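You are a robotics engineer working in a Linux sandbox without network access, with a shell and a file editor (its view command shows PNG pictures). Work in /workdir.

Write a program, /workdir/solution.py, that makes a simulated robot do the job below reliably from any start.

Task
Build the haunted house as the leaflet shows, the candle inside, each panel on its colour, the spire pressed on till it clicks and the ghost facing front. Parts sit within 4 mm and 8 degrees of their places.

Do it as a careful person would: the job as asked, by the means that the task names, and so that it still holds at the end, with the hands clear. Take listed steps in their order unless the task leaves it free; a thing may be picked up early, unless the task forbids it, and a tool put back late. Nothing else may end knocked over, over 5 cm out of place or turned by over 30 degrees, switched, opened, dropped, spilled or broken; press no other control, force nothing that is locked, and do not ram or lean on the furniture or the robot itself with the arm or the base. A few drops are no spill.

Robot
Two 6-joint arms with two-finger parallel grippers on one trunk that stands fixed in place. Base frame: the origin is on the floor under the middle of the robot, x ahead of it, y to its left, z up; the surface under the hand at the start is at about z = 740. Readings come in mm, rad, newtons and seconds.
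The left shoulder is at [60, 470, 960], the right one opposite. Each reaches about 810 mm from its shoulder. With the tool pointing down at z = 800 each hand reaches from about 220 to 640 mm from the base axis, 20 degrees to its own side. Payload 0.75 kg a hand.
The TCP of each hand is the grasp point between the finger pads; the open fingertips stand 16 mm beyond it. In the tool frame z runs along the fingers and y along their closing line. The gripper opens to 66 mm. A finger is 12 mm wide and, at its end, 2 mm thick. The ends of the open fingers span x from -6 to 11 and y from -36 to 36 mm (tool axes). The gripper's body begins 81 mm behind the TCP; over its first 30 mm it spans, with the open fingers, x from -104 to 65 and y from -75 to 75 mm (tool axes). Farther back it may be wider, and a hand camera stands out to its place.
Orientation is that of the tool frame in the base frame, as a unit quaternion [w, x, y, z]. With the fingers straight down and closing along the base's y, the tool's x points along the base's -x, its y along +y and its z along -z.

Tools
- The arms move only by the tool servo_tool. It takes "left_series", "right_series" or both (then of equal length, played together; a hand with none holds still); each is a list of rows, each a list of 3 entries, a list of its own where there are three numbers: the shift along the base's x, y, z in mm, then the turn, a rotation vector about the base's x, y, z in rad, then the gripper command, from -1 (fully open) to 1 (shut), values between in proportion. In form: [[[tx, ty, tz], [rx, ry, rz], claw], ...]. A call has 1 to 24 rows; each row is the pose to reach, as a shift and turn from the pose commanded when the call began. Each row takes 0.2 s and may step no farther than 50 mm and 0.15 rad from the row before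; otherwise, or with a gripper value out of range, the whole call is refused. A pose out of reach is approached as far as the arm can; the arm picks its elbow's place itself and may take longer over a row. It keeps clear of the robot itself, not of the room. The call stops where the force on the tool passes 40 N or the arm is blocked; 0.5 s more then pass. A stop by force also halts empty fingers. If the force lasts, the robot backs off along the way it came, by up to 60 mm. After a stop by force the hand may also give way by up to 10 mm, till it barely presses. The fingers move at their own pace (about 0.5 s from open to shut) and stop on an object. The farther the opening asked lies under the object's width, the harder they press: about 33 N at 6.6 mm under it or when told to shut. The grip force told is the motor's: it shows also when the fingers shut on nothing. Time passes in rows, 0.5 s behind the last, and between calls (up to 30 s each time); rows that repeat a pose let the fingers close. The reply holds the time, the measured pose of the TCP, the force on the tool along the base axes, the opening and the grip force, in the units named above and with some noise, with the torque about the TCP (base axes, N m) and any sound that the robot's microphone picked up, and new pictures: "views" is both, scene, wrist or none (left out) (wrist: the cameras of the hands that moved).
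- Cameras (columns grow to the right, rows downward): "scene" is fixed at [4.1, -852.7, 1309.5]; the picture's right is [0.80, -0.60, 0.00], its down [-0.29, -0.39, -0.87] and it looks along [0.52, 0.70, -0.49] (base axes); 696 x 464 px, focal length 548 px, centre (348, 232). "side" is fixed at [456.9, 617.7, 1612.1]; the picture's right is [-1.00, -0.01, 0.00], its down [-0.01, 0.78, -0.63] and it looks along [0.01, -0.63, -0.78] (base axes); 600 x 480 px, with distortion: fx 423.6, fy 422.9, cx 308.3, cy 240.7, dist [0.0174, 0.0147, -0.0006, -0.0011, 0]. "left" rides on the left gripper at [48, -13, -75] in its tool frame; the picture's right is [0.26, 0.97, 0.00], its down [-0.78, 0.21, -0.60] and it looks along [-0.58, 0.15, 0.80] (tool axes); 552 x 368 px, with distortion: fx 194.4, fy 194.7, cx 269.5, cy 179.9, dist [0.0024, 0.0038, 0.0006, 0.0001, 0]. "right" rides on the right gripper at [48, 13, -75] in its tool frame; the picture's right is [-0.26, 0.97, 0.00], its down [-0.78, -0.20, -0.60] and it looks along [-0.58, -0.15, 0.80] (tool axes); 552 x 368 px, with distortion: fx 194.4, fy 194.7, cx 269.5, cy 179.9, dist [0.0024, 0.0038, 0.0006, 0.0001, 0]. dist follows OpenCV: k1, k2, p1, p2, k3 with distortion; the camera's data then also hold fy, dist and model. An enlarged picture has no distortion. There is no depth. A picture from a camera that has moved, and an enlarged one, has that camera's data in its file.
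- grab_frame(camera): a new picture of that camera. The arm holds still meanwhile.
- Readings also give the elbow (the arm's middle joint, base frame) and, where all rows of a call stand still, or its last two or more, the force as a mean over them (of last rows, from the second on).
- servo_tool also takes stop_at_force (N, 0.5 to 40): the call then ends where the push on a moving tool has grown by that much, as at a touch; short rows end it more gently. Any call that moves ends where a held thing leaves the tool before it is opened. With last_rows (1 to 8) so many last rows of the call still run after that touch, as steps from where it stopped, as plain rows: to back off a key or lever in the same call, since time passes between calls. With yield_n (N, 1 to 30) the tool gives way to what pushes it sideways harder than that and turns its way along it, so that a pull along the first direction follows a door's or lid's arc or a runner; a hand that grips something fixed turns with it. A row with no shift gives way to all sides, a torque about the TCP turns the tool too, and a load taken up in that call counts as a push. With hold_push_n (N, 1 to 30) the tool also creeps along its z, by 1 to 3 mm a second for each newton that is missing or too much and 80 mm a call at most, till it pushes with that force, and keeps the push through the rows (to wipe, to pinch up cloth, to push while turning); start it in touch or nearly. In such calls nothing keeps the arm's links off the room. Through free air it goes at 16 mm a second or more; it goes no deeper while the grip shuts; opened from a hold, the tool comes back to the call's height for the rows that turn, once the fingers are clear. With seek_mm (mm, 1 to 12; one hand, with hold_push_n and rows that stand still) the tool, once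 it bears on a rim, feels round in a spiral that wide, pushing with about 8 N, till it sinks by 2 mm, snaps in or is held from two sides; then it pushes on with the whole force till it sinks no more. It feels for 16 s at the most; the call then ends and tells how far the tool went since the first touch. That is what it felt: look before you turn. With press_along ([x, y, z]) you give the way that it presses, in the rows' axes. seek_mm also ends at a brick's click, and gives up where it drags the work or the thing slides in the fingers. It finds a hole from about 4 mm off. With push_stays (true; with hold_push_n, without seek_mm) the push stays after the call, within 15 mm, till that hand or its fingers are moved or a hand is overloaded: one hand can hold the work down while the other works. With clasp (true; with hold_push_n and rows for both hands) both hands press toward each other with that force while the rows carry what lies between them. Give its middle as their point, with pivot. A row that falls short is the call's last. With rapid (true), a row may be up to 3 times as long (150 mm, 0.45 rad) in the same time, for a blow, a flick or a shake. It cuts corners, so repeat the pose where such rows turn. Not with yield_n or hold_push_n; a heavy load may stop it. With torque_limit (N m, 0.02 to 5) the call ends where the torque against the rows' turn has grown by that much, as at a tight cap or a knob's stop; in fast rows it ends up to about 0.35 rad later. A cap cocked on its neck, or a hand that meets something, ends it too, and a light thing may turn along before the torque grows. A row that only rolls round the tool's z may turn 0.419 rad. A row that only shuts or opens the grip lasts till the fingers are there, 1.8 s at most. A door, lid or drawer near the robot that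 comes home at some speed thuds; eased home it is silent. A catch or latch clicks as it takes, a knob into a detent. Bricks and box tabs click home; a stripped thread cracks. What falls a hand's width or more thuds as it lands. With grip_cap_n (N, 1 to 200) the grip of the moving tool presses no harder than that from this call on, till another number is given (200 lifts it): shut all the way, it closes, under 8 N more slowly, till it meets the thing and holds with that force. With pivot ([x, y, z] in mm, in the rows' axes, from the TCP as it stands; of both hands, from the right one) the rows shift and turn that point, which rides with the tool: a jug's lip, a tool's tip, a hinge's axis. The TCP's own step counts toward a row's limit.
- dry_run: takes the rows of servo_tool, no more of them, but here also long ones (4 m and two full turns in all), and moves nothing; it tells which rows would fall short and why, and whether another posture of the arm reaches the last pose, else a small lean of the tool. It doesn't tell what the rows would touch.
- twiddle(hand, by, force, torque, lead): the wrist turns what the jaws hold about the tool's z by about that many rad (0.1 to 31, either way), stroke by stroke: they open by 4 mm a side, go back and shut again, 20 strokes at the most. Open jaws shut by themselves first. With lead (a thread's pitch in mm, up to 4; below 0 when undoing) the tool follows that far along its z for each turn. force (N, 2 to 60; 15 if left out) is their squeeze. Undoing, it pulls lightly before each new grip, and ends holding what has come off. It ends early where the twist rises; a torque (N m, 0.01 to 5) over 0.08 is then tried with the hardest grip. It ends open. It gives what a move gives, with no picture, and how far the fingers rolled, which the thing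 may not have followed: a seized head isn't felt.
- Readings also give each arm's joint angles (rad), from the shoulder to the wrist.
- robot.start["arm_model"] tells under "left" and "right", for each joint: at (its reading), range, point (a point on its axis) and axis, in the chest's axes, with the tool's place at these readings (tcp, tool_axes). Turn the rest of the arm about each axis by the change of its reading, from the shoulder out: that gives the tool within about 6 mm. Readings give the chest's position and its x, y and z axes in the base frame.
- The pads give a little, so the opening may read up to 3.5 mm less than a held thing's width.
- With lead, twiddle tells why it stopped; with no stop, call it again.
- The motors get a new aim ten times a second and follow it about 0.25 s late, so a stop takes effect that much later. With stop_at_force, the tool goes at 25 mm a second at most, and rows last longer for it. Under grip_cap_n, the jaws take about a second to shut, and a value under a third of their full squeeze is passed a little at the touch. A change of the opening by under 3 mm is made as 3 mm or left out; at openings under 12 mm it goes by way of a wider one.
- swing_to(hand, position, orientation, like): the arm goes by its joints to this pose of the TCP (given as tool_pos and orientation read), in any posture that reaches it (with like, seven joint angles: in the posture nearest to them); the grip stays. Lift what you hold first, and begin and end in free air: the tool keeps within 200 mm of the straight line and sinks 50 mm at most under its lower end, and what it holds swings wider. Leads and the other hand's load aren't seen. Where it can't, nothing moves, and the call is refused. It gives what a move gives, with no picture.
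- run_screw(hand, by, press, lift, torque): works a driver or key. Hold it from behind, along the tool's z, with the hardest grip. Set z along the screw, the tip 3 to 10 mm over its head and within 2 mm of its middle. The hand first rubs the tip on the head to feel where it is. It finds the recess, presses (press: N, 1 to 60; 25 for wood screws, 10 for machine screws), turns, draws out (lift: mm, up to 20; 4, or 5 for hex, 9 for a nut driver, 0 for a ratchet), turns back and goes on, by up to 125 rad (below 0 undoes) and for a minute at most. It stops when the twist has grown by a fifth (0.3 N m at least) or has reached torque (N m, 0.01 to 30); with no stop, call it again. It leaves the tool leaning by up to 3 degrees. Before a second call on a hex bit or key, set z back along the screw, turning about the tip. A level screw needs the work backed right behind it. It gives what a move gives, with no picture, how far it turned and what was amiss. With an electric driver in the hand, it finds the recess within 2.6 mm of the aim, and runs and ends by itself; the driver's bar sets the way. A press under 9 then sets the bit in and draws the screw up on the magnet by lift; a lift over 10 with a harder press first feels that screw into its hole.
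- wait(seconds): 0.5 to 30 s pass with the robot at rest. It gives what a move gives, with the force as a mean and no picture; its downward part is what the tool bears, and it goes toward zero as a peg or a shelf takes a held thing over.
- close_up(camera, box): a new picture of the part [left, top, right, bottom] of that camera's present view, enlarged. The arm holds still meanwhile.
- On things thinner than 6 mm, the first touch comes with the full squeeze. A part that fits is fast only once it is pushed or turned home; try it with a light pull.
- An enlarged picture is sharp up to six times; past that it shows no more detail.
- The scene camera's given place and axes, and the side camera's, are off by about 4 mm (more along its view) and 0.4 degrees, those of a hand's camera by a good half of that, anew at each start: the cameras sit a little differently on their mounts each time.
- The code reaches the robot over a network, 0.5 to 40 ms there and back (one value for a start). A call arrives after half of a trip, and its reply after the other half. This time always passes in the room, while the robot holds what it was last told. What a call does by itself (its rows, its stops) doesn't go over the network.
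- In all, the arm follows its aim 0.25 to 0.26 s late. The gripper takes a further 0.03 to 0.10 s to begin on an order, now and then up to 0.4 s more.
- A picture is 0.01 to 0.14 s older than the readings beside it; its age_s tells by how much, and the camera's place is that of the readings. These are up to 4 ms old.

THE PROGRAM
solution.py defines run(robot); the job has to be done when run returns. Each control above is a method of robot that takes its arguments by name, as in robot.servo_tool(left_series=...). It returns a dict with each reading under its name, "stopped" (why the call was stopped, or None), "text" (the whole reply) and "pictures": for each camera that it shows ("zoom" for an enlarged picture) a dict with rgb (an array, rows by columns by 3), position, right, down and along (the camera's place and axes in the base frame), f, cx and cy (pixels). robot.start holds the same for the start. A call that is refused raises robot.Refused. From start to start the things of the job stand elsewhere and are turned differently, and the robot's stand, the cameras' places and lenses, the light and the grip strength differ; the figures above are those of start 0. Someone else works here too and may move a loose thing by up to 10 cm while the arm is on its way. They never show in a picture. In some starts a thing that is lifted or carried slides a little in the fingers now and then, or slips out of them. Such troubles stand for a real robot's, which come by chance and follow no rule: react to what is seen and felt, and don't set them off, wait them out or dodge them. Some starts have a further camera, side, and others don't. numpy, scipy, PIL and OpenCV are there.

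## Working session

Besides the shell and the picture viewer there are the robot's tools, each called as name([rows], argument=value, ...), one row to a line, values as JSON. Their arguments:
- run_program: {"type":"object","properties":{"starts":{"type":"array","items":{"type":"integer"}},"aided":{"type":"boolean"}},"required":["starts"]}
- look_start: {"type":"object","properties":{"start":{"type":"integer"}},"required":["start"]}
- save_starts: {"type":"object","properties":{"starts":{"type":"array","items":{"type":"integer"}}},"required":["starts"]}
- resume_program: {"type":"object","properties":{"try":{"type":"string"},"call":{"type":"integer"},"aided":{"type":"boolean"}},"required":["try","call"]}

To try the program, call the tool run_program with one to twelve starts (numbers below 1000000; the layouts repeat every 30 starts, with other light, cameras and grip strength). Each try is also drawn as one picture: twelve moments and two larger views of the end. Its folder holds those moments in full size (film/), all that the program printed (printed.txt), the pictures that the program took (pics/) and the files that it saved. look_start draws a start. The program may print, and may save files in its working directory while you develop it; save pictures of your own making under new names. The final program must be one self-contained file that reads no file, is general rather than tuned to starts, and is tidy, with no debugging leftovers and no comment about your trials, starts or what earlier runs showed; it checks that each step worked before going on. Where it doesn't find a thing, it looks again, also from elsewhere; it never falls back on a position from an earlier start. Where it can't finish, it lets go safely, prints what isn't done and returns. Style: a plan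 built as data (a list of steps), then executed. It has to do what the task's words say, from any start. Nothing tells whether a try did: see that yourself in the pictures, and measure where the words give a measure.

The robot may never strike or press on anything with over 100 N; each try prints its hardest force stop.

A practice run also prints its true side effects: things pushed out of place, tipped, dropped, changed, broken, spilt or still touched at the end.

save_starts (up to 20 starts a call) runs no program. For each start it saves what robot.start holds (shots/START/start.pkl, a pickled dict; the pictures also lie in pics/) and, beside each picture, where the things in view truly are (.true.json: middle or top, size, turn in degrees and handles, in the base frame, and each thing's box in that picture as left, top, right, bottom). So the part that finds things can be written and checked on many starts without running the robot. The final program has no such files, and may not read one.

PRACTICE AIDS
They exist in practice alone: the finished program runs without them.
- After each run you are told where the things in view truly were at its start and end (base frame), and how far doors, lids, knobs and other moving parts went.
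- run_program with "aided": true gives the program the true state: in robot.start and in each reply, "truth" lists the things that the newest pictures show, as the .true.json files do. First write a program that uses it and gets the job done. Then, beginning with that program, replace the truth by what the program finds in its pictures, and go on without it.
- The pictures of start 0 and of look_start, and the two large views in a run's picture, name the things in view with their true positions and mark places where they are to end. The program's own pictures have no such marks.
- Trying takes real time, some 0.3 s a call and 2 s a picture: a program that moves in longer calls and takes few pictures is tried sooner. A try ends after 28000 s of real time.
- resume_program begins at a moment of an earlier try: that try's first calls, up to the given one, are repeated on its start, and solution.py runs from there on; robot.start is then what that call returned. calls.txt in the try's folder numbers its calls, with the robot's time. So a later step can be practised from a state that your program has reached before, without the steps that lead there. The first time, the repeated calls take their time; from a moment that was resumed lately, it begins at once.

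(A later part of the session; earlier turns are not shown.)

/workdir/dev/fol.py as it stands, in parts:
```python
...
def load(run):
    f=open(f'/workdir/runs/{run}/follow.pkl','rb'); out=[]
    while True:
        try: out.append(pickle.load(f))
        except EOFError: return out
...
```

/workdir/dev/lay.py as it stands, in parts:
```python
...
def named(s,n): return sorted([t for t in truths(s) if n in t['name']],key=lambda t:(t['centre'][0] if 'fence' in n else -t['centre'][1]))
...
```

```bash
cd /workdir && cat src/h_route.py src/i_handle.py
```

```text
# ---------------------------------------------------------------- routes

STANDOFF, GAPE, LIFT, HOVER = 40.0, 14.0, 30.0, 22.0
BACKED = pose((0, 0, -STANDOFF))
ALOFT = pose((500, 0, 1500))
LAWN_SPOTS = [(105, 80), (105, 25), (55, -58), (0, -72), (-105, -35), (-108, 85)]
MEETINGS = np.array([pose(spot, rot_z(yaw * DEG) @ rot_y(pitch * DEG) @ rot_x(roll * DEG))
                     for spot in [(290, 0, 1000), (290, 0, 1060), (350, 0, 1110), (330, 110, 1060), (330, -110, 1060)]
                     for yaw in range(0, 360, 20) for pitch in range(-60, 61, 20) for roll in (-35, 0, 35)])


@dataclass
class Hold:
    """One arm's share in carrying a thing: its grasp, and the thing's poses where it takes it and lets go."""
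    arm: Arm
    grasp: Grasp
    start: np.ndarray
    end: np.ndarray


def open_hand(grasp):
    return hand_model(round(grasp.width + GAPE))


@functools.lru_cache(None)
def fitting_grasps(model):
    """The grasps at which the open hand keeps clear of the thing itself."""
    space = Space([(ALOFT, model)])
    return [grasp for grasp in model.grasps if space.clearance([(ALOFT @ grasp.pose, open_hand(grasp))], 3) > 2.5]


def crowding(room):
    return ((12 - room) / 6) ** 2 if room > 2.5 else np.inf


def effort(arm, stages):
    """The worst strain among tool poses that follow one another; inf where the wrist would flip between them."""
    q = arm.postures(stages)
    return np.where(np.abs(q - q[0]).max((0, -1)) < 1.2, arm.chain.strain(q).max(0), np.inf)


class Station:
    """Alike poses of a thing at one place, and what it costs to hold it there, by arm, pose and grasp."""

    def __init__(self, arms, grasps, poses, rise, space):
        self.arms, self.grasps, self.poses, self.space = arms, grasps, poses, space
        tools = poses[:, None] @ np.array([grasp.pose for grasp in grasps])
        self.stages = np.array([tools, raised(tools, rise), tools @ BACKED])
        self.strain = np.array([effort(arm, self.stages) for arm in arms])

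    def crowding(self, k, n, arm=None):
        room, grasp = 12.0, self.grasps[n]
        for T in self.stages[:, k, n]:
            if room > 2.5:
                room = self.space.clearance([(T, open_hand(grasp))] + ([arm.forearm_at(T)] if arm else []), room)
        return crowding(room)

    def cheapest(self):
        """For each arm and grasp the least cost, and the number of the pose that gives it."""
        costs, numbers = np.full(self.strain.shape[::2], np.inf), np.zeros(self.strain.shape[::2], int)
        for a, n in np.ndindex(costs.shape):
            for k in np.argsort(self.strain[a, :, n]):
                if self.strain[a, k, n] < costs[a, n]:
                    cost = self.strain[a, k, n] + self.crowding(k, n, self.arms[a])
                    if cost < costs[a, n]:
                        costs[a, n], numbers[a, n] = cost, k
        return costs, numbers

    def best(self, further, limit):
        """The cheapest way (arm, pose, grasp) to hold it here, given further costs for each arm and grasp."""
        costs, way = self.strain + further[:, None], None
        for a, k, n in zip(*np.unravel_index(np.argsort(costs, axis=None)[:80], costs.shape)):
            if costs[a, k, n] < limit:
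                cost = costs[a, k, n] + self.crowding(k, n, self.arms[a])
                if cost < limit:
                    limit, way = cost, (a, k, n)
        return (limit, way) if way else (np.inf, None)

    def after(self, moves):
        """Roughly the least cost for each arm and grasp, had the place and all round it made each of these moves."""
        costs = np.full((len(moves), *self.strain.shape[::2]), np.inf)
        for n in range(len(self.grasps)):
            crowd = np.array([self.crowding(k, n) for k in range(len(self.poses))])
            roomy = np.isfinite(crowd)
            if roomy.any():
                stages = moves[:, None] @ self.stages[:, None, roomy, n]
                costs[..., n] = np.array([effort(arm, stages) + crowd[roomy] for arm in self.arms]).min(-1).T
        return costs


class Router:
    """Chooses arms and grasps that take a thing to its place: directly, by setting it down or by the other hand."""

    def __init__(self, scene):
        self.scene = scene

    def free_spots(self, thing):
        """Poses in which a thing could stand on the lawn or on the table."""
        scene, base, foot = self.scene, self.scene.things['base'], -thing.model.low[2]
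        lawn = [base.pose @ pose((x, y, foot)) for x, y in LAWN_SPOTS]
        table = [pose((x, y, TABLE_Z + foot)) for x in np.arange(scene.front + 25, 600, 60) for y in range(-300, 301, 60)]
        found = []
        for spots, but, room in ((lawn, [base, thing], 10), (table, [thing], 30)):
            space = Space([(other.pose, other.model) for other in scene.present(but)], 0)
            found += [T for T in spots if space.clearance([(T, thing.model)], room) >= room]
        return found

    def route(self, thing, seats, shunned=(), direct=False):
        """The holds that take a thing to one of these poses, and their cost. It shuns holds that have failed."""
        arms, model = self.scene.arms, thing.model
        space, grasps = self.scene.space(but=[thing]), list(fitting_grasps(model))
        if thing.holder in arms:
            grasps.append(Grasp(inverse(thing.local), thing.holder.opening + 2, 0))
            starts, taking = [thing.pose], np.full((2, len(grasps)), np.inf)
            taking[arms.index(thing.holder), -1], first = 0, np.zeros(taking.shape, int)
        else:
            starts = model.alike(thing.pose)
            taking, first = Station(arms, grasps, starts, LIFT, space).cheapest()
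            for hold in shunned:
                taking[arms.index(hold.arm)] += [2 * (grasp is hold.grasp) for grasp in grasps]
        ends = np.concatenate([model.alike(seat) for seat in seats])
        giving, last = Station(arms, grasps, ends, model.entry + HOVER, space).cheapest()
        own = np.array([grasp.cost for grasp in grasps])
        a, n = np.unravel_index((taking + giving + own).argmin(), taking.shape)
        cost = (taking + giving + own)[a, n]
        holds = [Hold(arms[a], grasps[n], starts[first[a, n]], ends[last[a, n]])]
        taking, giving = taking + own + model.bother, giving + own
        if cost > taking.min() + giving.min() and not direct:
            relay = (self.via_stand if model.stands else self.via_air)(thing, grasps, taking, giving, cost, space)
            if relay:
                cost, (a, left, m), (b, taken, n) = relay
                holds = [Hold(arms[a], grasps[m], starts[first[a, m]], left), Hold(arms[b], grasps[n], taken, ends[last[b, n]])]
        return holds, cost

    def via_stand(self, thing, grasps, taking, giving, limit, space):
        """The cheapest way to set a thing down and to take it anew: its cost, and twice an arm, a pose and a grasp."""
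        model, relay = thing.model, None
        stations = [Station(self.scene.arms, grasps, model.alike(T @ flat_pose(0, 0, 0, yaw)), LIFT, space)
                    for T in self.free_spots(thing) for yaw in np.arange(0, 360, 40 if model.turns else 360) * DEG]
        least = np.array([[(station.strain + further[:, None]).min() for further in (taking, giving)] for station in stations])
        for k in np.argsort(least.sum(1)) if stations else ():
            if least[k].sum() >= limit:
                break
            station = stations[k]
            cost, one = station.best(taking, limit - least[k, 1] - 0.2)
            more, two = station.best(giving, limit - cost) if one else (0, None)
            if two:
                limit = cost + more
                relay = (limit, *((a, station.poses[j], n) for a, j, n in (one, two)))
        return relay

    def via_air(self, thing, grasps, taking, giving, limit, space):
        """The same for passing it from one hand to the other."""
        arms, model, relay, tried = self.scene.arms, thing.model, None, 0
        costs, places = taking[:, :, None] + giving[::-1, None], MEETINGS @ pose(-model.middle)
        hand_round = functools.lru_cache(None)(lambda m: Space([(ALOFT @ grasps[m].pose, open_hand(grasps[m]))]))
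        for a, m, n in zip(*np.unravel_index(np.argsort(costs, axis=None), costs.shape)):
            if costs[a, m, n] + 0.3 >= limit or tried > 20:
                break
            for turn in model.alike(np.eye(4)):
                tools = grasps[m].pose, turn @ grasps[n].pose
                if tools[0][:3, 2] @ tools[1][:3, 2] > 0.8 or norm(apply(tools[0], PAD) - apply(tools[1], PAD)) < 20:
                    continue
                cost = costs[a, m, n] + crowding(hand_round(m).clearance([(ALOFT @ tools[1], open_hand(grasps[n]))], 16) - 4)
                if cost >= limit:
                    continue
                tried += 1
                pair = (arms[a], arms[1 - a])
                strain = sum(effort(arm, np.array([places @ tool, places @ tool @ BACKED @ BACKED])) for arm, tool in zip(pair, tools))
                for k in np.argsort(strain)[:30]:
                    if cost + strain[k] < limit:
                        one, two = ([(places[k] @ tool, hand_model(30)), arm.forearm_at(places[k] @ tool)] for arm, tool in zip(pair, tools))
                        if min(space.clearance(one + two + [(places[k], model)], 30), Space(one).clearance(two[1:], 30),
                               Space(two).clearance(one[1:], 30)) >= 30:
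                            limit = cost + strain[k]
                            relay = (limit, (a, places[k], m), (1 - a, places[k] @ turn, n))
        return relay

    def prospects(self, jobs, host, moves):
        """Roughly what the jobs (a part, its seat on the base) would cost after each of these moves of a host."""
        scene, base = self.scene, self.scene.things['base']
        built, gone, total = [(thing.pose, thing.model) for thing in scene.family(base)], scene.family(base), 0
        for thing, seat in jobs:
            model, grasps, still = thing.model, fitting_grasps(thing.model), np.eye(4)[None]
            gone.append(thing)
            if host is base or thing.holder is host:
                own = np.array([grasp.cost for grasp in grasps])
                source = Station(scene.arms, grasps, model.alike(thing.pose), LIFT, scene.space(but=gone))
                target = Station(scene.arms, grasps, model.alike(base.pose @ seat), model.entry + HOVER, Space(built))
                taking, giving = source.after(still if host is base else moves) + own, target.after(moves if host is base else still)
                ends = np.minimum([taking.min((1, 2)) + 0 * moves[:, 0, 0], giving.min((1, 2)) + 0 * moves[:, 0, 0]], 20)
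                total = total + np.minimum((taking + giving).min((1, 2)), ends.sum(0) + model.bother) ** 1.5
            built.append((base.pose @ seat, model))
        return total

    def best_tow(self, jobs, host, handle, home, leash, but=()):
        """The move of a host, towed straight by a part on it, that eases the jobs most; it stays within a leash of its home."""
        scene, T = self.scene, host.pose
        board, grip = Model(host.model.solids[:1]), handle.pose[:3, 3]
        space = Space([(thing.pose, thing.model) for thing in scene.present(scene.family(host) + list(but))], 0)
        room = min(space.clearance([(T, board)], 9), 9) - 1

        def towed(shift):
            turn = np.cross(grip - apply(T, board.middle), shift)[2] / (1.1 * board.radius ** 2)
            return flat_pose(*(grip + shift), turn) @ pose(-grip)

        ticks = np.linspace(-leash, leash, 25)
        shifts = [np.zeros(3)] + [shift for shift in np.array([(x, y, 0) for x in ticks for y in ticks])
                                  if norm((towed(shift) @ T - home)[:2, 3]) < leash and (towed(shift) @ T)[0, 3] > scene.front + 80
                                  and all(space.clearance([(towed(share * shift) @ T, board)], room) >= room for share in (1, 0.7, 0.35))]
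        moves = np.array([towed(shift) for shift in shifts])
        overhang = np.maximum(scene.front - (moves[:, 0] @ T @ np.c_[board.corners, np.ones(8)].T).min(1), 0)
        costs = self.prospects(jobs, host, moves) + (overhang / 20) ** 2 + np.linalg.norm(shifts, axis=1) / 25
        costs[0] -= 6
        return moves[costs.argmin()], costs[0] - costs.min()


# ---------------------------------------------------------------- handling

GRIPPED = np.array([1.5, 1.0, 1.5, 2 * DEG, 3 * DEG, 2 * DEG])
SLID = np.array([1.0, 0.15, 1.0, 0.4 * DEG, 2 * DEG, 0.4 * DEG])
NUDGED = spread(0.8, 0.05, 0.02, 0.4)
SET_DOWN = spread(1.5, 1.5, 1.5, 2)


def support(thing):
    """The thing on the table that this one rides on, or else itself."""
    return support(thing.holder) if isinstance(thing.holder, Thing) else thing


def backed(T, distance):
    return T @ pose((0, 0, -distance))


def frame_of(holder):
    return np.eye(4) if holder is None else holder.pose


class Handler:
    """Picks things up, passes them on and puts them down, and watches how that goes."""

    def __init__(self, scene, mover, finder):
        self.scene, self.mover, self.finder = scene, mover, finder

    # looking

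    def track(self, picture, thing, doubt):
        """Measures a thing that may have shifted by about this much, or by a good deal more."""
        for scale in (1, 4):
            cover = self.scene.belief.cover.copy()
            thing.loosen(scale * doubt)
            if self.finder.measure(picture, thing):
                return True
            self.scene.belief.cover = cover
        return False

    def look_at(self, arm, thing, doubt):
        """Measures a standing thing and what it rides on; True if it is there."""
        points = landmarks(thing)
        picture = self.scene.picture(arm, np.r_[points - 40, points + 40])
        if support(thing) is not thing:
            self.track(picture, support(thing), NUDGED)
        return self.track(picture, thing, doubt)

    def check_grip(self, arm):
        if arm.opening < arm.held_width - 2.2:
            thing, arm.held = arm.held, None
            thing.hand_to(None, SET_DOWN)
            thing.placed = False
            raise Trouble(f'the {thing.name} slipped out')

    def look_in_hand(self, arm, doubt=SLID):
        self.check_grip(arm)
        return self.track(self.scene.picture(arm), arm.held, doubt)

    def post_observer(self, arm, points, stages):
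        """Brings the other hand to where it sees these points from the side, clear of the arm's coming poses."""
        other = self.scene.other(arm)
        coming = [limb for T in stages for limb in self.mover.laden(arm, arm.posture(T))]
        sight = unit((points.mean(0) - (stages[0] @ arm.eye)[:3, 3]) * [1, 1, 0])
        if not self.mover.watch(other, points, 230, slope=35, bias=lambda sights: 1.5 * (sights @ sight) ** 2,
                                obstacles=coming):
            self.mover.park(other)

    # taking

    def reach(self, arm, thing, grasp, room):
        """Brings the open hand round a thing, looking at it on the way there."""
        def goal(distance):
            return backed(thing.pose @ grasp.pose, distance)

        arm.fingers(grasp.width + GAPE)
        space = self.mover.space_for(arm)
        for distance in (110, 75, room):
            q = arm.posture(goal(distance))
            if distance == room or np.isfinite(arm.chain.strain(q)) and space.clearance(arm.body(q), 20) >= 20:
                break
        self.mover.travel(arm, q, alone=thing.holder in self.scene.arms)
        doubt = SLID if thing.holder in self.scene.arms else NUDGED
        for distance in (room, 22):
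            if not self.look_at(arm, thing, doubt):
                raise Lost(f'the {thing.name} is not where it was')
            arm.glide(goal(distance), 14)
        arm.settle(goal(22), PAD, 1.0, 1.5, 2)
        if not self.look_at(arm, thing, doubt / 4):
            raise Lost(f'the {thing.name} is not where it was')
        arm.glide(goal(0), 6)
        if not arm.settle(goal(0), PAD, 0.9, 1.2, 3) and norm(apply(goal(0), PAD) - apply(arm.pose, PAD)) > 3:
            raise Trouble(f'the fingers do not get round the {thing.name}')

    def grip(self, arm, thing, grasp):
        arm.fingers(0, 5)
        if not -5.5 < arm.opening - grasp.width < 1.5 or arm.opening < 1.5:
            raise Lost(f'the fingers did not close on the {thing.name}')
        arm.held, arm.held_width = thing, arm.opening
        thing.put(arm, inverse(grasp.pose), GRIPPED)

    def take(self, thing, hold):
        arm = hold.arm
        thing.count_as(hold.start)
        self.mover.make_way(arm, [arm.posture(backed(thing.pose @ hold.grasp.pose, d)) for d in (0, STANDOFF, 110)])
        self.reach(arm, thing, hold.grasp, STANDOFF)
        self.grip(arm, thing, hold.grasp)
        self.look_in_hand(arm, SLID / 4)
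        arm.glide(raised(arm.pose, LIFT), 5, free=False)
        self.look_in_hand(arm)

    def let_go(self, arm):
        """Takes the load off the arm, opens the fingers and draws them back."""
        thing, width = arm.held, arm.held_width
        arm.held = None
        arm.follow([arm.q], free=False)
        arm.fingers(width + 2 + GAPE, 4)
        self.back_off(arm)

    def back_off(self, arm):
        for distance in (STANDOFF, STANDOFF / 2):
            path = arm.line(backed(arm.pose, distance), 8)
            if path:
                return arm.follow(path)

    def pass_on(self, thing, first, second):
        giver, taker = first.arm, second.arm
        self.mover.make_way(giver, [giver.posture(first.end @ inverse(thing.local))])
        self.mover.travel(giver, giver.posture(first.end @ inverse(thing.local)))
        self.look_in_hand(giver)
        thing.count_as(thing.pose @ inverse(first.end) @ second.start)
        self.reach(taker, thing, second.grasp, STANDOFF)
        self.grip(taker, thing, second.grasp)
        self.let_go(giver)
        self.look_in_hand(taker, SLID / 4)

    # putting

    def lower(self, arm, host, spot, entry):
        """Puts the held thing down on a spot, given in the host's frame; it enters there by some depth."""
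        scene, thing = self.scene, arm.held
        foot = np.array([0, 0, thing.model.low[2]])

        def goal(height):
            return raised(frame_of(host) @ spot, height) @ inverse(thing.local)

        def points():
            seat = frame_of(host) @ spot
            return np.r_[landmarks(thing, raised(seat, entry + 5)), apply(seat, foot + entry * UP) + 14 * np.r_[np.eye(3)[:2], -np.eye(3)[:2]]]

        def look():
            self.check_grip(arm)
            seen, doubt = set(), {thing: SLID, host: NUDGED}
            for viewer in (arm, scene.other(arm)):
                picture = scene.picture(viewer, None if viewer is arm else np.r_[points() - 45, points() + 45])
                for target in (host, thing):
                    if target and self.track(picture, target, doubt[target] * (target not in seen)):
                        seen.add(target)
            if host and host not in seen:
                raise Lost(f'the {host.name} is not where it was', host)
            if thing not in seen:
                raise Trouble(f'the {thing.name} does not show in the hand')

        self.post_observer(arm, points(), [goal(entry + 5), goal(entry + HOVER + 20), goal(0), backed(goal(0), STANDOFF)])
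        self.mover.travel(arm, arm.posture(goal(entry + HOVER)))
        look()
        for attempt in range(5):
            for height in (16, 10, 6, 3):
                arm.glide(goal(entry + height), 3.5)
                if height == 10:
                    look()
                miss = apply(frame_of(host) @ spot, foot) - apply(thing.pose, foot)
                L('miss', height, miss + entry * UP, gap(thing.pose, frame_of(host) @ spot)[3:] / DEG)
            if norm(miss[:2]) < 0.9 + 0.2 * attempt and self.descend(arm, goal, entry):
                return
            arm.glide(goal(entry + HOVER), 6, free=False)
        raise Trouble(f'the {thing.name} does not go in')

    def descend(self, arm, goal, entry):
        """Goes down in stages while the thing follows; True if it got all the way."""
        for height in [*np.arange(entry - 10, 6, -14), 0]:
            arm.glide(goal(height), 3.5, free=False)
            for push in (2, 4, 7):
                left = arm.pose[2, 3] - goal(height)[2, 3]
                L('   at', height, 'left', gap(goal(height), arm.pose)[:3], arm.force)
                if left < (3 if height else 0.8):
                    break
                arm.glide(goal(height - 1), 3.5, free=False, push=-push * UP)
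            if arm.pose[2, 3] - goal(height)[2, 3] > (5 if height else 2):
                return False
        return True

    def press(self, arm):
        """Presses the held thing down until it clicks."""
        for push in (8, 14, 20, 26, 32):
            arm.follow([arm.q], free=False, push=-push * UP, rest=3)
            L('press', push, arm.pose[:3, 3], arm.force, arm.text)
            if 'click' in arm.text:
                return True
        return False

    def put(self, arm, host, spot, entry, pressed=False):
        thing = arm.held
        self.lower(arm, host, spot, entry)
        if pressed:
            self.press(arm)
        thing.put(host, spot, SET_DOWN)
        self.let_go(arm)
        if not any([self.look_at(viewer, thing, 0 * SET_DOWN) for viewer in (arm, self.scene.other(arm))]):
            raise Lost(f'the {thing.name} is not where it was put')

    def tow(self, arm, host, move):
        """Slides a host by the part on it that the arm holds."""
        goal = move @ arm.pose
        arm.glide(goal, 6, free=False, push=-2 * UP)
        arm.settle(goal, PAD, 3, 3, 2)
```

```bash
cd /workdir && cat dev/exp_full.py dev/hooks.py dev/core.py dev/off.py dev/t24.py dev/fake.py dev/lay.py dev/dbg.py dev/refit.py dev/sub.py dev/mont.py
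```

```text
import sys,time; sys.path.insert(0,'/workdir/dev')
import core,hooks,traceback
from dbg import *
SEATS=[('candle',(0,40,-13),0),('post 1',(-50,-10,0),0),('post 2',(50,-10,0),0),('post 3',(-50,90,0),0),('post 4',(50,90,0),0),
 ('yellow panel',(-50,40,0),90),('green panel',(0,90,0),0),('orange panel',(0,-10,0),0),('purple panel',(50,40,0),90),('ceiling',(0,40,100),0),('roof',(0,40,105),0),('spire',(0,40,175),0),
 ('pumpkin',(-50,-56,0),0),('ghost',(106,-25.6,0),0),('tree',(-108,40,0),0),('fence 1',(-85,-95,0),0),('fence 2',(85,-95,0),0)]
def run(robot):
    wrap,L=hooks.install(vars(core)); robot=hooks.Counted(robot)
    sc=Scene(robot); mv=Mover(sc); fi=Finder(sc,mv); ro=Router(sc); ha=Handler(sc,mv,fi); t0=time.time()
    wrap(Finder,'search',lambda r,f,t,near=None:L('search',t.name,r))
    fi.survey(); base=sc.things['base']
    for n,p,y in SEATS:
        t=sc.things[n]; seat=flat_pose(*p,y*DEG); L('=====',n,robot.n)
        hooks.dump(n,robot,sc,vars(core))
        H,c=ro.route(t,[base.pose@seat]); L('route',c,[h.arm.side for h in H])
        if not np.isfinite(c): print(n,'no route'); continue
        spot=inverse(base.pose)@H[-1].end
        try:
            ha.take(t,H[0])
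            if len(H)>1 and t.model.stands:
                ha.put(H[0].arm,None,H[0].end,0); ha.take(t,H[1])
            elif len(H)>1: ha.pass_on(t,*H)
            ha.put(H[-1].arm,base,spot,t.model.entry,n=='spire')
            L('placed',gap(base.pose@spot,t.pose)*[1,1,1,57,57,57]); print(n,round(c,1),len(H),gap(base.pose@spot,t.pose)*[1,1,1,57,57,57],round(time.time()-t0))
        except Trouble as e:
            print(n,'TROUBLE',e); L(traceback.format_exc()); return
"development logging: wraps the classes in the namespace g"
import time,pickle,os,cv2,numpy as np
def install(g,truth=None):
    t0=time.time(); log=open('log.txt','w'); st=dict(n=0,pic=None,im=None); os.makedirs('fit',exist_ok=True)
    np.set_printoptions(precision=1,suppress=True,linewidth=200)
    def L(*a): print('%4d'%(time.time()-t0),*a,file=log,flush=True)
    g['L']=L; Scene,Arm,gap,inverse=g['Scene'],g['Arm'],g['gap'],g['inverse']
    def wrap(cls,name,after=None,before=None):
        f=getattr(cls,name)
        def w(self,*a,**k):
            if before: before(self,*a,**k)
            r=f(self,*a,**k)
            if after: after(r,self,*a,**k)
            return r
        setattr(cls,name,w)
    def pic(p,sc,arm,points=None):
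        st['n']+=1; p.n=st['n']; p.im=cv2.resize(p.rgb[:,:,::-1],None,fx=1.5,fy=1.5,interpolation=cv2.INTER_CUBIC); cv2.imwrite('fit/%03d.jpg'%p.n,p.im)
        pickle.dump(dict(rgb=cv2.imencode('.png',p.rgb)[1],f=p.f,centre=p.centre,T=p.pose,side=arm.side,hands={a.side:(a.pose,a.opening,a.q) for a in sc.arms},things={t.name:t.pose for t in sc.present()}),open('fit/%03d.pkl'%p.n,'wb'))
    wrap(Scene,'picture',pic)
    def fit(f,sc,p,t,laden=False):
        L('  p%d %s %s sh %.2f n %d su %.0f'%(p.n,p.arm.side[0],t.name,f.share,f.count,f.surprise),gap(t.pose,f.pose)*[1,1,1,57,57,57])
        if f.edges is not None:
            u,_,_=f.edges.drawn(p,inverse(p.pose)@f.pose)
            for q,ok in zip((u+.5)*1.5-.5,f.good): cv2.circle(p.im,(int(q[0]*16),int(q[1]*16)),14,(0,255,0) if ok else (0,0,255),-1,cv2.LINE_AA,4)
        cv2.putText(p.im,'%d %s %s %.2f'%(p.n,p.arm.side[0],t.name,f.share),(4,20+20*getattr(p,'k',0)),0,.7,(255,0,255),2); p.k=getattr(p,'k',0)+1
        cv2.imwrite('fit/%03d.jpg'%p.n,p.im)
    wrap(Scene,'fit',fit)
    def moved(r,a,reply):
        a.calls=getattr(a,'calls',0)+1
        if a.stopped: L('  STOP',a.side,a.stopped)
        for line in reply['text'].split('\n'):
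            if 'sound' in line.lower() or 'click' in line.lower() or 'thud' in line.lower(): L('  SOUND',line[:200])
    wrap(Arm,'moved',moved)
    rec=open('follow.pkl','wb'); f0=Arm.follow
    def follow(a,path,free=True,push=np.zeros(3),rest=1):
        q0,l0,bs=a.q.copy(),a.lag(),a.band_shift.copy(); r=f0(a,path,free,push,rest)
        pickle.dump(dict(side=a.side,q0=q0,lag0=l0,path=np.array(path),q=a.q,lag=a.lag(),shift=bs,band=a.band(a.q),free=free,push=push,held=a.held and a.held.name,w=a.chain.weight(a.q),t=time.time()-t0,force=a.force),rec); rec.flush()
        return r
    Arm.follow=follow
    return wrap,L

class Counted:
    "counts the calls, for resuming"
    def __init__(s,robot,n=0): s.__dict__.update(robot=robot,n=n,start=robot.start,Refused=robot.Refused)
    def __getattr__(s,k):
        f=getattr(s.robot,k)
        def w(*a,**kw):
            s.n+=1
            return f(*a,**kw)
        return w
def _statics(g,scene):
    out={}
    for n,t in scene.things.items():
        if n!='ghost': out[n]=t.model
    return out
def dump(name,robot,obj,g):
    class P(pickle.Pickler):
        def persistent_id(s,o):
            if o is robot: return 'robot'
            if isinstance(o,type) and g.get(o.__name__) is o: return 'cls '+o.__name__
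    os.makedirs('state',exist_ok=True)
    P(open('state/%04d_%s.pkl'%(robot.n,name.replace(' ','_')),'wb')).dump(obj)
def load(path,robot,g):
    class U(pickle.Unpickler):
        def persistent_load(s,k): return robot if k=='robot' else g[k[4:]]
    robot.n=int(os.path.basename(path)[:4])
    return U(open(path,'rb')).load()
import glob,os
for _f in sorted(glob.glob('/workdir/src/[a-z]_*.py')):
    exec(compile(open(_f).read(),_f,'exec'))
from fake import *
from lay import *
SEATS=[('candle',(0,40,-13),0),('post 1',(-50,-10,0),0),('post 2',(50,-10,0),0),('post 3',(-50,90,0),0),('post 4',(50,90,0),0),
 ('yellow panel',(-50,40,0),90),('green panel',(0,90,0),0),('orange panel',(0,-10,0),0),('purple panel',(50,40,0),90),('ceiling',(0,40,100),0),('roof',(0,40,105),0),('spire',(0,40,175),0),
 ('pumpkin',(-50,-56,0),0),('ghost',(106,-25.6,0),0),('tree',(-108,40,0),0),('fence 1',(-85,-95,0),0),('fence 2',(85,-95,0),0)]
def world(s):
    rb=Fake(s); sc=Scene(rb); rb.bind(sc); P=true_poses(s)
    f=f'/workdir/runs/015_start{s}/things.pkl'
    if os.path.exists(f):
        d=pickle.load(open(f,'rb')); P['pumpkin']=flat_pose(*d['pumpkin'][0][:2,3],740)
    elif s==20: P['pumpkin']=pose((231,-252,740))
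    if 'ghost' not in P:
        g=named(s,'ghost')[0]; P['ghost']=flat_pose(*g['centre'][:2],740,g['yaw']*DEG)@sc.things['ghost'].model.rests[1]
    sc.things['ghost'].model=ghost_model(True)
    for n,T in P.items():
        t=sc.things[n]
        if t.holder is None: t.put(None,T,spread(.3,.3,.3,.3))
    corners=np.concatenate([apply(t.pose,t.model.corners) for t in sc.present()])
    sc.floor,sc.front,sc.back=TABLE_Z,corners[:,0].min(),corners[:,0].max()+10
    return rb,sc
def rehearse(sc,verbose=False):
    ro=Router(sc); base=sc.things['base']; out=[]
    for n,p,y in SEATS:
        t=sc.things[n]; seat=flat_pose(*p,y*DEG)
        if t.found:
            t0=time.time(); H,c=ro.route(t,[base.pose@seat]); out.append((n,c,''.join(h.arm.side[0] for h in H),time.time()-t0))
        t.put(base,seat,spread(.3,.3,.3,.3))
    return out
def show(out): return ' '.join('%s:%s%.1f'%(n[:2]+n[-1],a,c) for n,c,a,t in out)+' t=%.0f'%sum(o[3] for o in out)
if __name__=='__main__':
    import sys
    for s in map(int,sys.argv[1:]):
        rb,sc=world(s); print(s,show(rehearse(sc)))
from off import *
import sys
for s in map(int,sys.argv[1:]):
    rb,sc=world(s); ro=Router(sc); th=sc.things; base=th['base']; t0=time.time()
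    jobs=[(th[n],flat_pose(*p,y*DEG)) for n,p,y in SEATS if th[n].found]
    c=ro.route(th['candle'],[base.pose@jobs[0][1]])[1]; th['candle'].put(base,jobs[0][1],spread(1,1,1,1)); o=f'{s:2d} c{c:.1f} fr{sc.front:.0f}'
    for host,handle,leash in((base,th['candle'],180),(th['panel rack'],th['fence 1'],44)):
        M,g=ro.best_tow(jobs[1:],host,handle,host.pose,leash,[th['pumpkin']]); d=gap(host.pose,M@host.pose); host.put(None,M@host.pose,spread(1,1,1,1)); o+=' (%d,%d,%d)'%(d[0],d[1],d[5]/DEG)
    o+=' min%d t%.0f '%(apply(base.pose,base.model.corners)[:,0].min(),time.time()-t0)
    pk=th['pumpkin']
    if pk.found and Space([(base.pose,base.model)],0).clearance([(pk.pose,pk.model)])<5: pk.put(base,pose((105,80,0)),spread(1,1,1,1)); o+='aside'
    SE=SEATS.pop(0); r=rehearse(sc); SEATS.insert(0,SE)
    print(o,show([x for x in r if x[1]>3.5 or len(x[2])>1]),flush=True)
from dbg import *
class Fake:
    "perfect arms, blank pictures"
    class Refused(Exception): pass
    def __init__(s,n):
        s.start=pickle.load(open(f'/workdir/shots/{n}/start.pkl','rb')); s.r={k:v for k,v in s.start.items() if k.startswith(('left','right'))}; s.calls=0; s.rows=0
    def bind(s,sc): s.sc=sc; s.cmd={a.side:a.command for a in sc.arms}
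    def reply(s,side,claw=None):
        a=[a for a in s.sc.arms if a.side==side][0]; q=a.chain.angles(s.cmd[side]); T=a.chain.forward(q)
        s.r.update({side+'_joint angles':np.insert(q,2,0),side+'_tool_pos':T[:3,3],side+'_orientation':np.roll(Rotation.from_matrix(T[:3,:3]).as_quat(),1)})
        if claw is not None: s.r[side+'_opening']=33*(1-claw)
        s.calls+=1
        return dict(s.r,stopped=None,text='')
    def swing_to(s,hand,position,orientation,like):
        s.cmd[hand]=pose(position,Rotation.from_quat(np.roll(orientation,-1)).as_matrix()); return s.reply(hand)
    def servo_tool(s,left_series=None,right_series=None,**k):
        side='left' if left_series else 'right'; rows=left_series or right_series; p,r,c=rows[-1]; T=s.cmd[side]; s.rows+=len(rows)
        s.cmd[side]=pose(T[:3,3]+p,rotation(r)@T[:3,:3]); return s.reply(side,c)
Arm.band=lambda self,q: np.zeros((2,6))
import json,glob
import numpy as np
from core import *
def truths(s):
    out={}
    for f in glob.glob(f'/workdir/shots/{s%30}/pics/*.true.json'):
        d=json.load(open(f)); d=d['things'] if isinstance(d,dict) else d
        for t in d: out[(t['name'],tuple(t['centre']))]=t
    return list(out.values())
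def named(s,n): return sorted([t for t in truths(s) if n in t['name']],key=lambda t:(t['centre'][0] if 'fence' in n else -t['centre'][1]))
def true_poses(s):
    "name -> pose, from the saved truth (no pumpkin)"
    P={}; fp=lambda t,z:flat_pose(*t['centre'][:2],z,t['yaw']*DEG)
    P['base']=fp(named(s,'base')[0],770)
    ps=named(s,'post'); P['post rack']=flat_pose(*np.mean([t['centre'] for t in ps],0)[:2],760,ps[0]['yaw']*DEG)
    for k,t in enumerate(ps): P[f'post {k+1}']=fp(t,760)
    P['spire']=P['post rack']@pose((-56,-68,0))
    fs=named(s,'fence'); P['fence 1'],P['fence 2']=fp(fs[0],760),fp(fs[1],760); P['panel rack']=P['fence 2']@pose((-62,0,0))
    for n,c,y in(('bat','purple',-72),('web','green',-24),('door','orange',24),('cat','yellow',72)): P[c+' panel']=P['panel rack']@pose((-62,y,-14))
    P['tree']=fp(named(s,'tree')[0],760); P['roof']=fp(named(s,'roof')[0],740); P['ceiling']=fp(named(s,'ceiling')[0],740); P['candle']=fp(named(s,'candle')[0],740)
    g=named(s,'ghost')[0]
    if g['centre'][2]>760: P['ghost']=fp(g,g['centre'][2]-21)
    return P
from core import *
import pickle,time
np.set_printoptions(precision=2,suppress=True,linewidth=200)
def draw(pic,fits,k=2):
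    im=cv2.resize(pic.rgb[:,:,::-1],None,fx=k,fy=k,interpolation=cv2.INTER_CUBIC)
    for f in fits:
        if f.edges is None: continue
        u,_,_=f.edges.drawn(pic,inverse(pic.pose)@f.pose)
        for p,g in zip((u+.5)*k-.5,f.good): cv2.circle(im,(int(p[0]*16),int(p[1]*16)),7*k,(0,255,0) if g else (0,0,255),-1,cv2.LINE_AA,4)
    return im
def wire(im,pic,T,solids,col=(255,255,0),k=2,allv=False):
    view=inverse(pic.pose)@T; eye=inverse(view)[:3,3]
    for s in solids:
        fc=np.einsum('ijk,ik->ij',s.normals,unit(eye-s.ends[:,0]))
        m=((fc[:,0]>0)!=(fc[:,1]>0))|((fc.min(1)>0)&((s.normals[:,0]*s.normals[:,1]).sum(1)<0.8))
        for a,b in apply(view,s.ends[m]):
            if a[2]<3 and b[2]<3: continue
            if a[2]<3: a=b+(a-b)*(b[2]-3)/(b[2]-a[2])
            if b[2]<3: b=a+(b-a)*(a[2]-3)/(a[2]-b[2])
            u=np.clip((pic.pixels(np.array([a,b]))+.5)*k-.5,-3e4,3e4)
            cv2.line(im,tuple((u[0]*16).astype(int)),tuple((u[1]*16).astype(int)),col,1,cv2.LINE_AA,4)
    return im
class Still:
    "a saved picture with a fixed pose"
    def __new__(cls,d):
        p=Picture.__new__(StillPic); p.rgb=d['rgb']; p.f=d['f']; p.centre=d['centre']; p.size=np.array(p.rgb.shape[1::-1])
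        p.plain=p.rgb.astype(np.float32); p.log=np.log(cv2.GaussianBlur(p.plain,(0,0),.6)+BLACK_LEVEL); p.T=d['T']; p.d=d; return p
class StillPic(Picture):
    @property
    def pose(self): return self.T
def keep(sc,pic,name,**more):
    return dict(name=name,rgb=pic.rgb,f=pic.f,centre=pic.centre,T=pic.pose,side=pic.arm.side,hands={a.side:(a.pose,a.opening) for a in sc.arms},q=pic.arm.q,**more)
def truth(robot,name,k=0):
    return [t for t in robot.start['truth'] if name in t['name']][k]
def saved(run,n):
    import types
    d=pickle.load(open(glob.glob(f'/workdir/runs/{run}/fit/{n:03d}.pkl')[0],'rb')); d['rgb']=cv2.imdecode(d['rgb'],1); p=Still(d); p.arm=types.SimpleNamespace(balance=np.zeros(3))
    p.hands=[(None,T,fingers_model(round(o)) if h==d['side'] else hand_model(round(o))) for h,(T,o,q) in d['hands'].items()]
    return p
"refits logged pictures: refit.py run [minpic]"
from dbg import *
import sys,re
K=kit(); K['ghost']=ghost_model(True)
def refit(run,n,name,cov=np.diag(spread(1.5,1.5,1.5,1.5)**2)):
    p=saved(run,n); th=p.d['things']
    sc=[(None,th[m],K[m]) for m in th if m!=name]+p.hands
    return p,p.fit([(np.eye(4),K[name])],th[name],cov,sc)
if __name__=='__main__':
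  for run in sys.argv[1:]:
    text=open(glob.glob(f'/workdir/runs/{run}/log.txt')[0]).read(); text=text[text.index('====='):]
    out={}
    for n,name,sh in dict(((n,name),(n,name,sh)) for n,name,sh in re.findall(r' p(\d+) \w (.*?) sh (\S+)',text)).values():
        if name=='base': continue
        p,f=refit(run,int(n),name); out.setdefault(name,[]).append('%s:%s>%.2f/%d'%(n,sh[1:],f.share,f.count))
    for k,v in out.items(): print(run,k,' '.join(v))
def sub(f,a,b,n=1):
    f='/workdir/'+f; s=open(f).read(); assert s.count(a)>=1,(f,a); open(f,'w').write(s.replace(a,b) if n==0 else s.replace(a,b,n))
import sys,cv2,numpy as np
def mont(files,out,cols=3,w=None):
    ims=[cv2.imread(f) if isinstance(f,str) else f for f in files]
    if w: ims=[cv2.resize(i,(w,int(i.shape[0]*w/i.shape[1])),interpolation=cv2.INTER_AREA if w<i.shape[1] else cv2.INTER_CUBIC) for i in ims]
    H=max(i.shape[0] for i in ims);W=max(i.shape[1] for i in ims)
    rows=(len(ims)+cols-1)//cols
    o=np.zeros((rows*H,cols*W,3),np.uint8)
    for k,i in enumerate(ims):
        o[k//cols*H:k//cols*H+i.shape[0],k%cols*W:k%cols*W+i.shape[1]]=i
        if isinstance(files[k],str): cv2.putText(o,files[k][-30:],(k%cols*W+3,k//cols*H+14),0,0.45,(0,0,255),1)
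    cv2.imwrite(out,o)
if __name__=='__main__':
    mont(sys.argv[4:],sys.argv[1],int(sys.argv[2]),int(sys.argv[3]) or None)
```

View /workdir/start0/pics/000_scene.png

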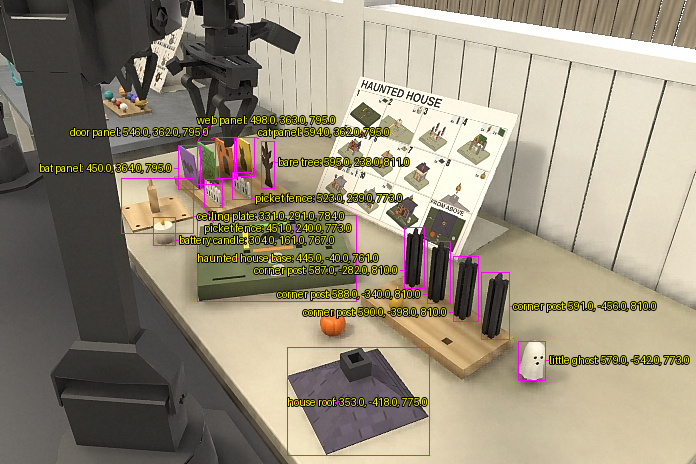

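```bash
cd /workdir && ls runs | tail -20 && ls runs/017_start0 && grep -n "=====" runs/017_start0/log.txt && tail -40 runs/017_start0/log.txt
```

```text
015_start2
015_start3
015_start4
015_start5
015_start6
015_start7
015_start8
015_start9
016_start0
016_start4
016_start7
016_start8
017_start0
017_start4
017_start7
017_start8
018_start4
019_start4
020_start0
020_start4
calls.txt
film
film.png
fit
follow.pkl
log.txt
pics
printed.txt
solution.py
state
56: 139 ===== candle 62
119: 274 ===== post 1 149
147: 315 ===== post 2 177
184: 369 ===== post 3 215
229: 440 ===== post 4 263
258: 483 ===== yellow panel 293
296: 549 ===== green panel 329
341: 634 ===== orange panel 374
 766 miss 10 [ 1.2 -0.9 -9.9] [-0.2 -0.6  0. ]
 768 miss 6 [ 0.2  0.7 -5.4] [ 0.2 -0.1  0.1]
 769 miss 3 [-0.2  0.7 -2.5] [0.1 0.  0. ]
 771    at 90 left [ 0.2 -0.4  1. ] [ 0.4 -1.1  0.5]
 773    at 76 left [-0.3  1.   0.1] [ 0.7 -1.6  0.8]
 776    at 62 left [-0.   0.3  1.7] [ 0.  -0.5  1. ]
 780    at 48 left [ 0.1 -0.5  2. ] [ 1.2 -0.9  0.6]
 782    at 34 left [-0.3  0.2  1.5] [0.2 0.2 1.1]
 785    at 20 left [-0.2 -0.1  1.8] [ 1.1 -0.3  0.7]
 788    at 0 left [ 0.4 -0.5  2.6] [-0.1 -0.4  3.3]
 790    at 0 left [ 0.6 -0.5  2.3] [-1.5  2.1  5.1]
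 792    at 0 left [ 1.1 -0.2  2. ] [ 2.9 -3.7 16. ]
 804 miss 16 [ -0.7  -0.1 -20.8] [ 0.3  0.2 -0.3]
 807   p145 l base sh 1.00 n 60 su 0 [ 0.5 -0.  -0.1 -0.   0.   0.1]
 807   p145 l orange panel sh 0.76 n 62 su 0 [-1.6  0.5  0.1  0.3  0.9  0.2]
 807   p146 r base sh 0.98 n 135 su 1 [-0.3  0.1  0.2  0.   0.  -0.1]
 807   p146 r orange panel sh 0.97 n 119 su 3 [ 0.8 -0.3 -0.1 -0.1 -0.7 -0.2]
 807 miss 10 [ 0.2 -1.1 -7.4] [-0.5 -0.3  0.1]
 809 miss 6 [-1.6  0.6 -8.1] [ 0.1  0.1 -0.2]
 811 miss 3 [-0.5  0.4 -3.5] [-0.  -0.1  0.2]
 813    at 90 left [-0.   1.  -0.9] [ 1.6 -0.9  0.1]
 817    at 76 left [-0.3  0.8 -0.4] [-0.2 -0.5  0.6]
 818    at 62 left [-0.3  0.6  0.1] [ 0.9 -1.3  1.3]
 821    at 48 left [-0.5  0.2  0.4] [ 0.2 -0.9  1.9]
 824    at 34 left [-0.6  0.6 -0.6] [0.2 0.4 1.8]
 827    at 20 left [-0.4  0.7  0. ] [ 0.  -1.4  1.3]
 830    at 0 left [ 0.1 -0.6  2.6] [ 0.2 -0.4  4.5]
 832    at 0 left [ 0.7 -0.2  2.4] [-2.8  4.6  5.9]
 835    at 0 left [ 1.3 -0.   1.8] [ 2.2 -4.2 15.5]
 844 Traceback (most recent call last):
  File "solution.py", line 23, in run
    ha.put(H[-1].arm,base,spot,t.model.entry,n=='spire')
    ~~~~~~^^^^^^^^^^^^^^^^^^^^^^^^^^^^^^^^^^^^^^^^^^^^^^
  File "/workdir/src/i_handle.py", line 205, in put
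    self.lower(arm, host, spot, entry)
    ~~~~~~~~~~^^^^^^^^^^^^^^^^^^^^^^^^
  File "/workdir/src/i_handle.py", line 178, in lower
    raise Trouble(f'the {thing.name} does not go in')
core.Trouble: the orange panel does not go in
```

```bash
cd /workdir/dev && cat > t34.py <<'E'
from lay import *
import pickle,os
for s in range(30):
    g=named(s,'ghost')[0]; b=named(s,'base')[0]; ps=named(s,'post')
    f=f'/workdir/runs/015_start{s}/things.pkl'; pk=pickle.load(open(f,'rb'))['pumpkin'][0][:2,3].round() if os.path.exists(f) else None
    print(s,'ghost',np.round(g['centre']),round(g['yaw']),'| base',np.round(b['centre'][:2]),round(b['yaw']),'| rack yaw',round(ps[0]['yaw']),'pk',pk,'cand',np.round(named(s,'candle')[0]['centre'][:2]),'roof',np.round(named(s,'roof')[0]['centre'][:2]),'ceil',np.round(named(s,'ceiling')[0]['centre'][:2]))
E
python t34.py; cat ../runs/017_start0/calls.txt | sed -n 1,12p | cut -c1-200; nproc
```

```text
0 ghost [ 579. -542.  773.] -34 | base [445. -40.] -25 | rack yaw -89 pk [ 419. -282.] cand [304. 161.] roof [ 353. -418.] ceil [331. 291.]
1 ghost [ 523. -555.  754.] 172 | base [413. -73.] 88 | rack yaw -101 pk [ 597. -149.] cand [456. 117.] roof [ 380. -444.] ceil [391. 416.]
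2 ghost [ 498. -395.  780.] -86 | base [447. -37.] -91 | rack yaw -86 pk [270. 102.] cand [328. 182.] roof [ 322. -397.] ceil [334. 375.]
3 ghost [ 514. -540.  773.] -147 | base [474. -57.] -70 | rack yaw -95 pk [ 373. -276.] cand [280. 124.] roof [ 370. -473.] ceil [338. 343.]
4 ghost [ 513. -510.  754.] -8 | base [459.  -9.] 84 | rack yaw -98 pk [286.  83.] cand [333. 218.] roof [ 408. -344.] ceil [330. 358.]
5 ghost [ 578. -439.  773.] 37 | base [529.  35.] -104 | rack yaw -90 pk [326. 148.] cand [383. 261.] roof [ 401. -374.] ceil [357. 403.]
6 ghost [ 534. -506.  780.] -100 | base [486. -90.] -78 | rack yaw -100 pk [267. -87.] cand [325. 113.] roof [ 373. -427.] ceil [328. 243.]
7 ghost [ 554. -372.  780.] -75 | base [423.   6.] 81 | rack yaw -75 pk [ 391. -260.] cand [311. 235.] roof [ 321. -391.] ceil [356. 415.]
8 ghost [ 504. -467.  780.] -92 | base [401. -45.] -2 | rack yaw -92 pk [ 655. -237.] cand [287. 132.] roof [ 372. -403.] ceil [352. 385.]
9 ghost [ 519. -465.  773.] -1 | base [430. -14.] 176 | rack yaw -90 pk [ 605. -397.] cand [318. 169.] roof [ 316. -360.] ceil [286. 366.]
10 ghost [ 553. -423.  780.] -90 | base [503. -66.] 174 | rack yaw -90 pk None cand [466. 174.] roof [ 409. -467.] ceil [388. 342.]
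11 ghost [ 562. -407.  780.] -80 | base [498. -22.] 14 | rack yaw -80 pk None cand [290. 238.] roof [ 356. -398.] ceil [328. 357.]
12 ghost [ 447. -449.  773.] -36 | base [515.  15.] -87 | rack yaw -90 pk None cand [476. 211.] roof [ 406. -304.] ceil [380. 401.]
13 ghost [ 406. -470.  773.] -118 | base [493.  27.] -91 | rack yaw -90 pk None cand [288. 150.] roof [ 365. -317.] ceil [307. 337.]
14 ghost [ 484. -289.  780.] -115 | base [433.  92.] -170 | rack yaw -115 pk None cand [385. 317.] roof [ 329. -332.] ceil [332. 446.]
15 ghost [ 502. -400.  780.] -88 | base [472.  -2.] 86 | rack yaw -88 pk None cand [293. 155.] roof [ 356. -434.] ceil [322. 383.]
16 ghost [ 420. -469.  773.] 69 | base [506. -20.] -102 | rack yaw -90 pk None cand [370. 185.] roof [ 355. -333.] ceil [330. 365.]
17 ghost [ 619. -441.  773.] 55 | base [464.  -4.] -153 | rack yaw -93 pk None cand [317. 240.] roof [ 323. -398.] ceil [339. 362.]
18 ghost [ 544. -321.  780.] -73 | base [472.  84.] -97 | rack yaw -73 pk None cand [305. 223.] roof [ 343. -235.] ceil [326. 466.]
19 ghost [ 565. -478.  780.] -79 | base [426. -73.] -3 | rack yaw -79 pk None cand [397. 121.] roof [ 349. -412.] ceil [336. 240.]
20 ghost [ 591. -541.  773.] 179 | base [419. -81.] 176 | rack yaw -85 pk None cand [359. 164.] roof [ 348. -386.] ceil [297. 382.]
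21 ghost [ 584. -478.  773.] 59 | base [503.  -8.] -111 | rack yaw -90 pk None cand [305. 110.] roof [ 375. -430.] ceil [327. 361.]
22 ghost [ 502. -351.  780.] -92 | base [497.  52.] 104 | rack yaw -92 pk None cand [321. 290.] roof [ 379. -413.] ceil [345. 459.]
23 ghost [ 473. -381.  773.] -115 | base [433. 100.] -18 | rack yaw -92 pk None cand [382. 355.] roof [ 336. -272.] ceil [342. 494.]
24 ghost [ 511. -405.  780.] -87 | base [445.   2.] -1 | rack yaw -87 pk None cand [313. 177.] roof [ 342. -349.] ceil [278. 355.]
25 ghost [ 623. -478.  773.] 72 | base [424.   2.] -159 | rack yaw -118 pk None cand [354. 237.] roof [ 346. -434.] ceil [320. 342.]
26 ghost [ 521. -435.  754.] 168 | base [504.  -2.] 2 | rack yaw -101 pk None cand [414. 221.] roof [ 396. -354.] ceil [384. 468.]
27 ghost [ 500. -357.  773.] 178 | base [492.  88.] -6 | rack yaw -96 pk None cand [332. 331.] roof [ 365. -156.] ceil [333. 512.]
28 ghost [ 525. -390.  780.] -85 | base [501.  -8.] -70 | rack yaw -85 pk None cand [316. 204.] roof [ 356. -334.] ceil [321. 342.]
29 ghost [ 535. -520.  754.] -167 | base [512. -25.] 101 | rack yaw -85 pk None cand [321. 147.] roof [ 354. -313.] ceil [307. 380.]
1 0.8 s swing_to
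2 1.6 s swing_to
3 5.3 s servo_tool
4 10.7 s servo_tool
5 11.4 s servo_tool
6 11.4 s close_up
7 15.8 s servo_tool
8 15.9 s close_up
9 20.1 s servo_tool
10 20.2 s close_up
11 24.6 s servo_tool
12 24.6 s close_up
2
```

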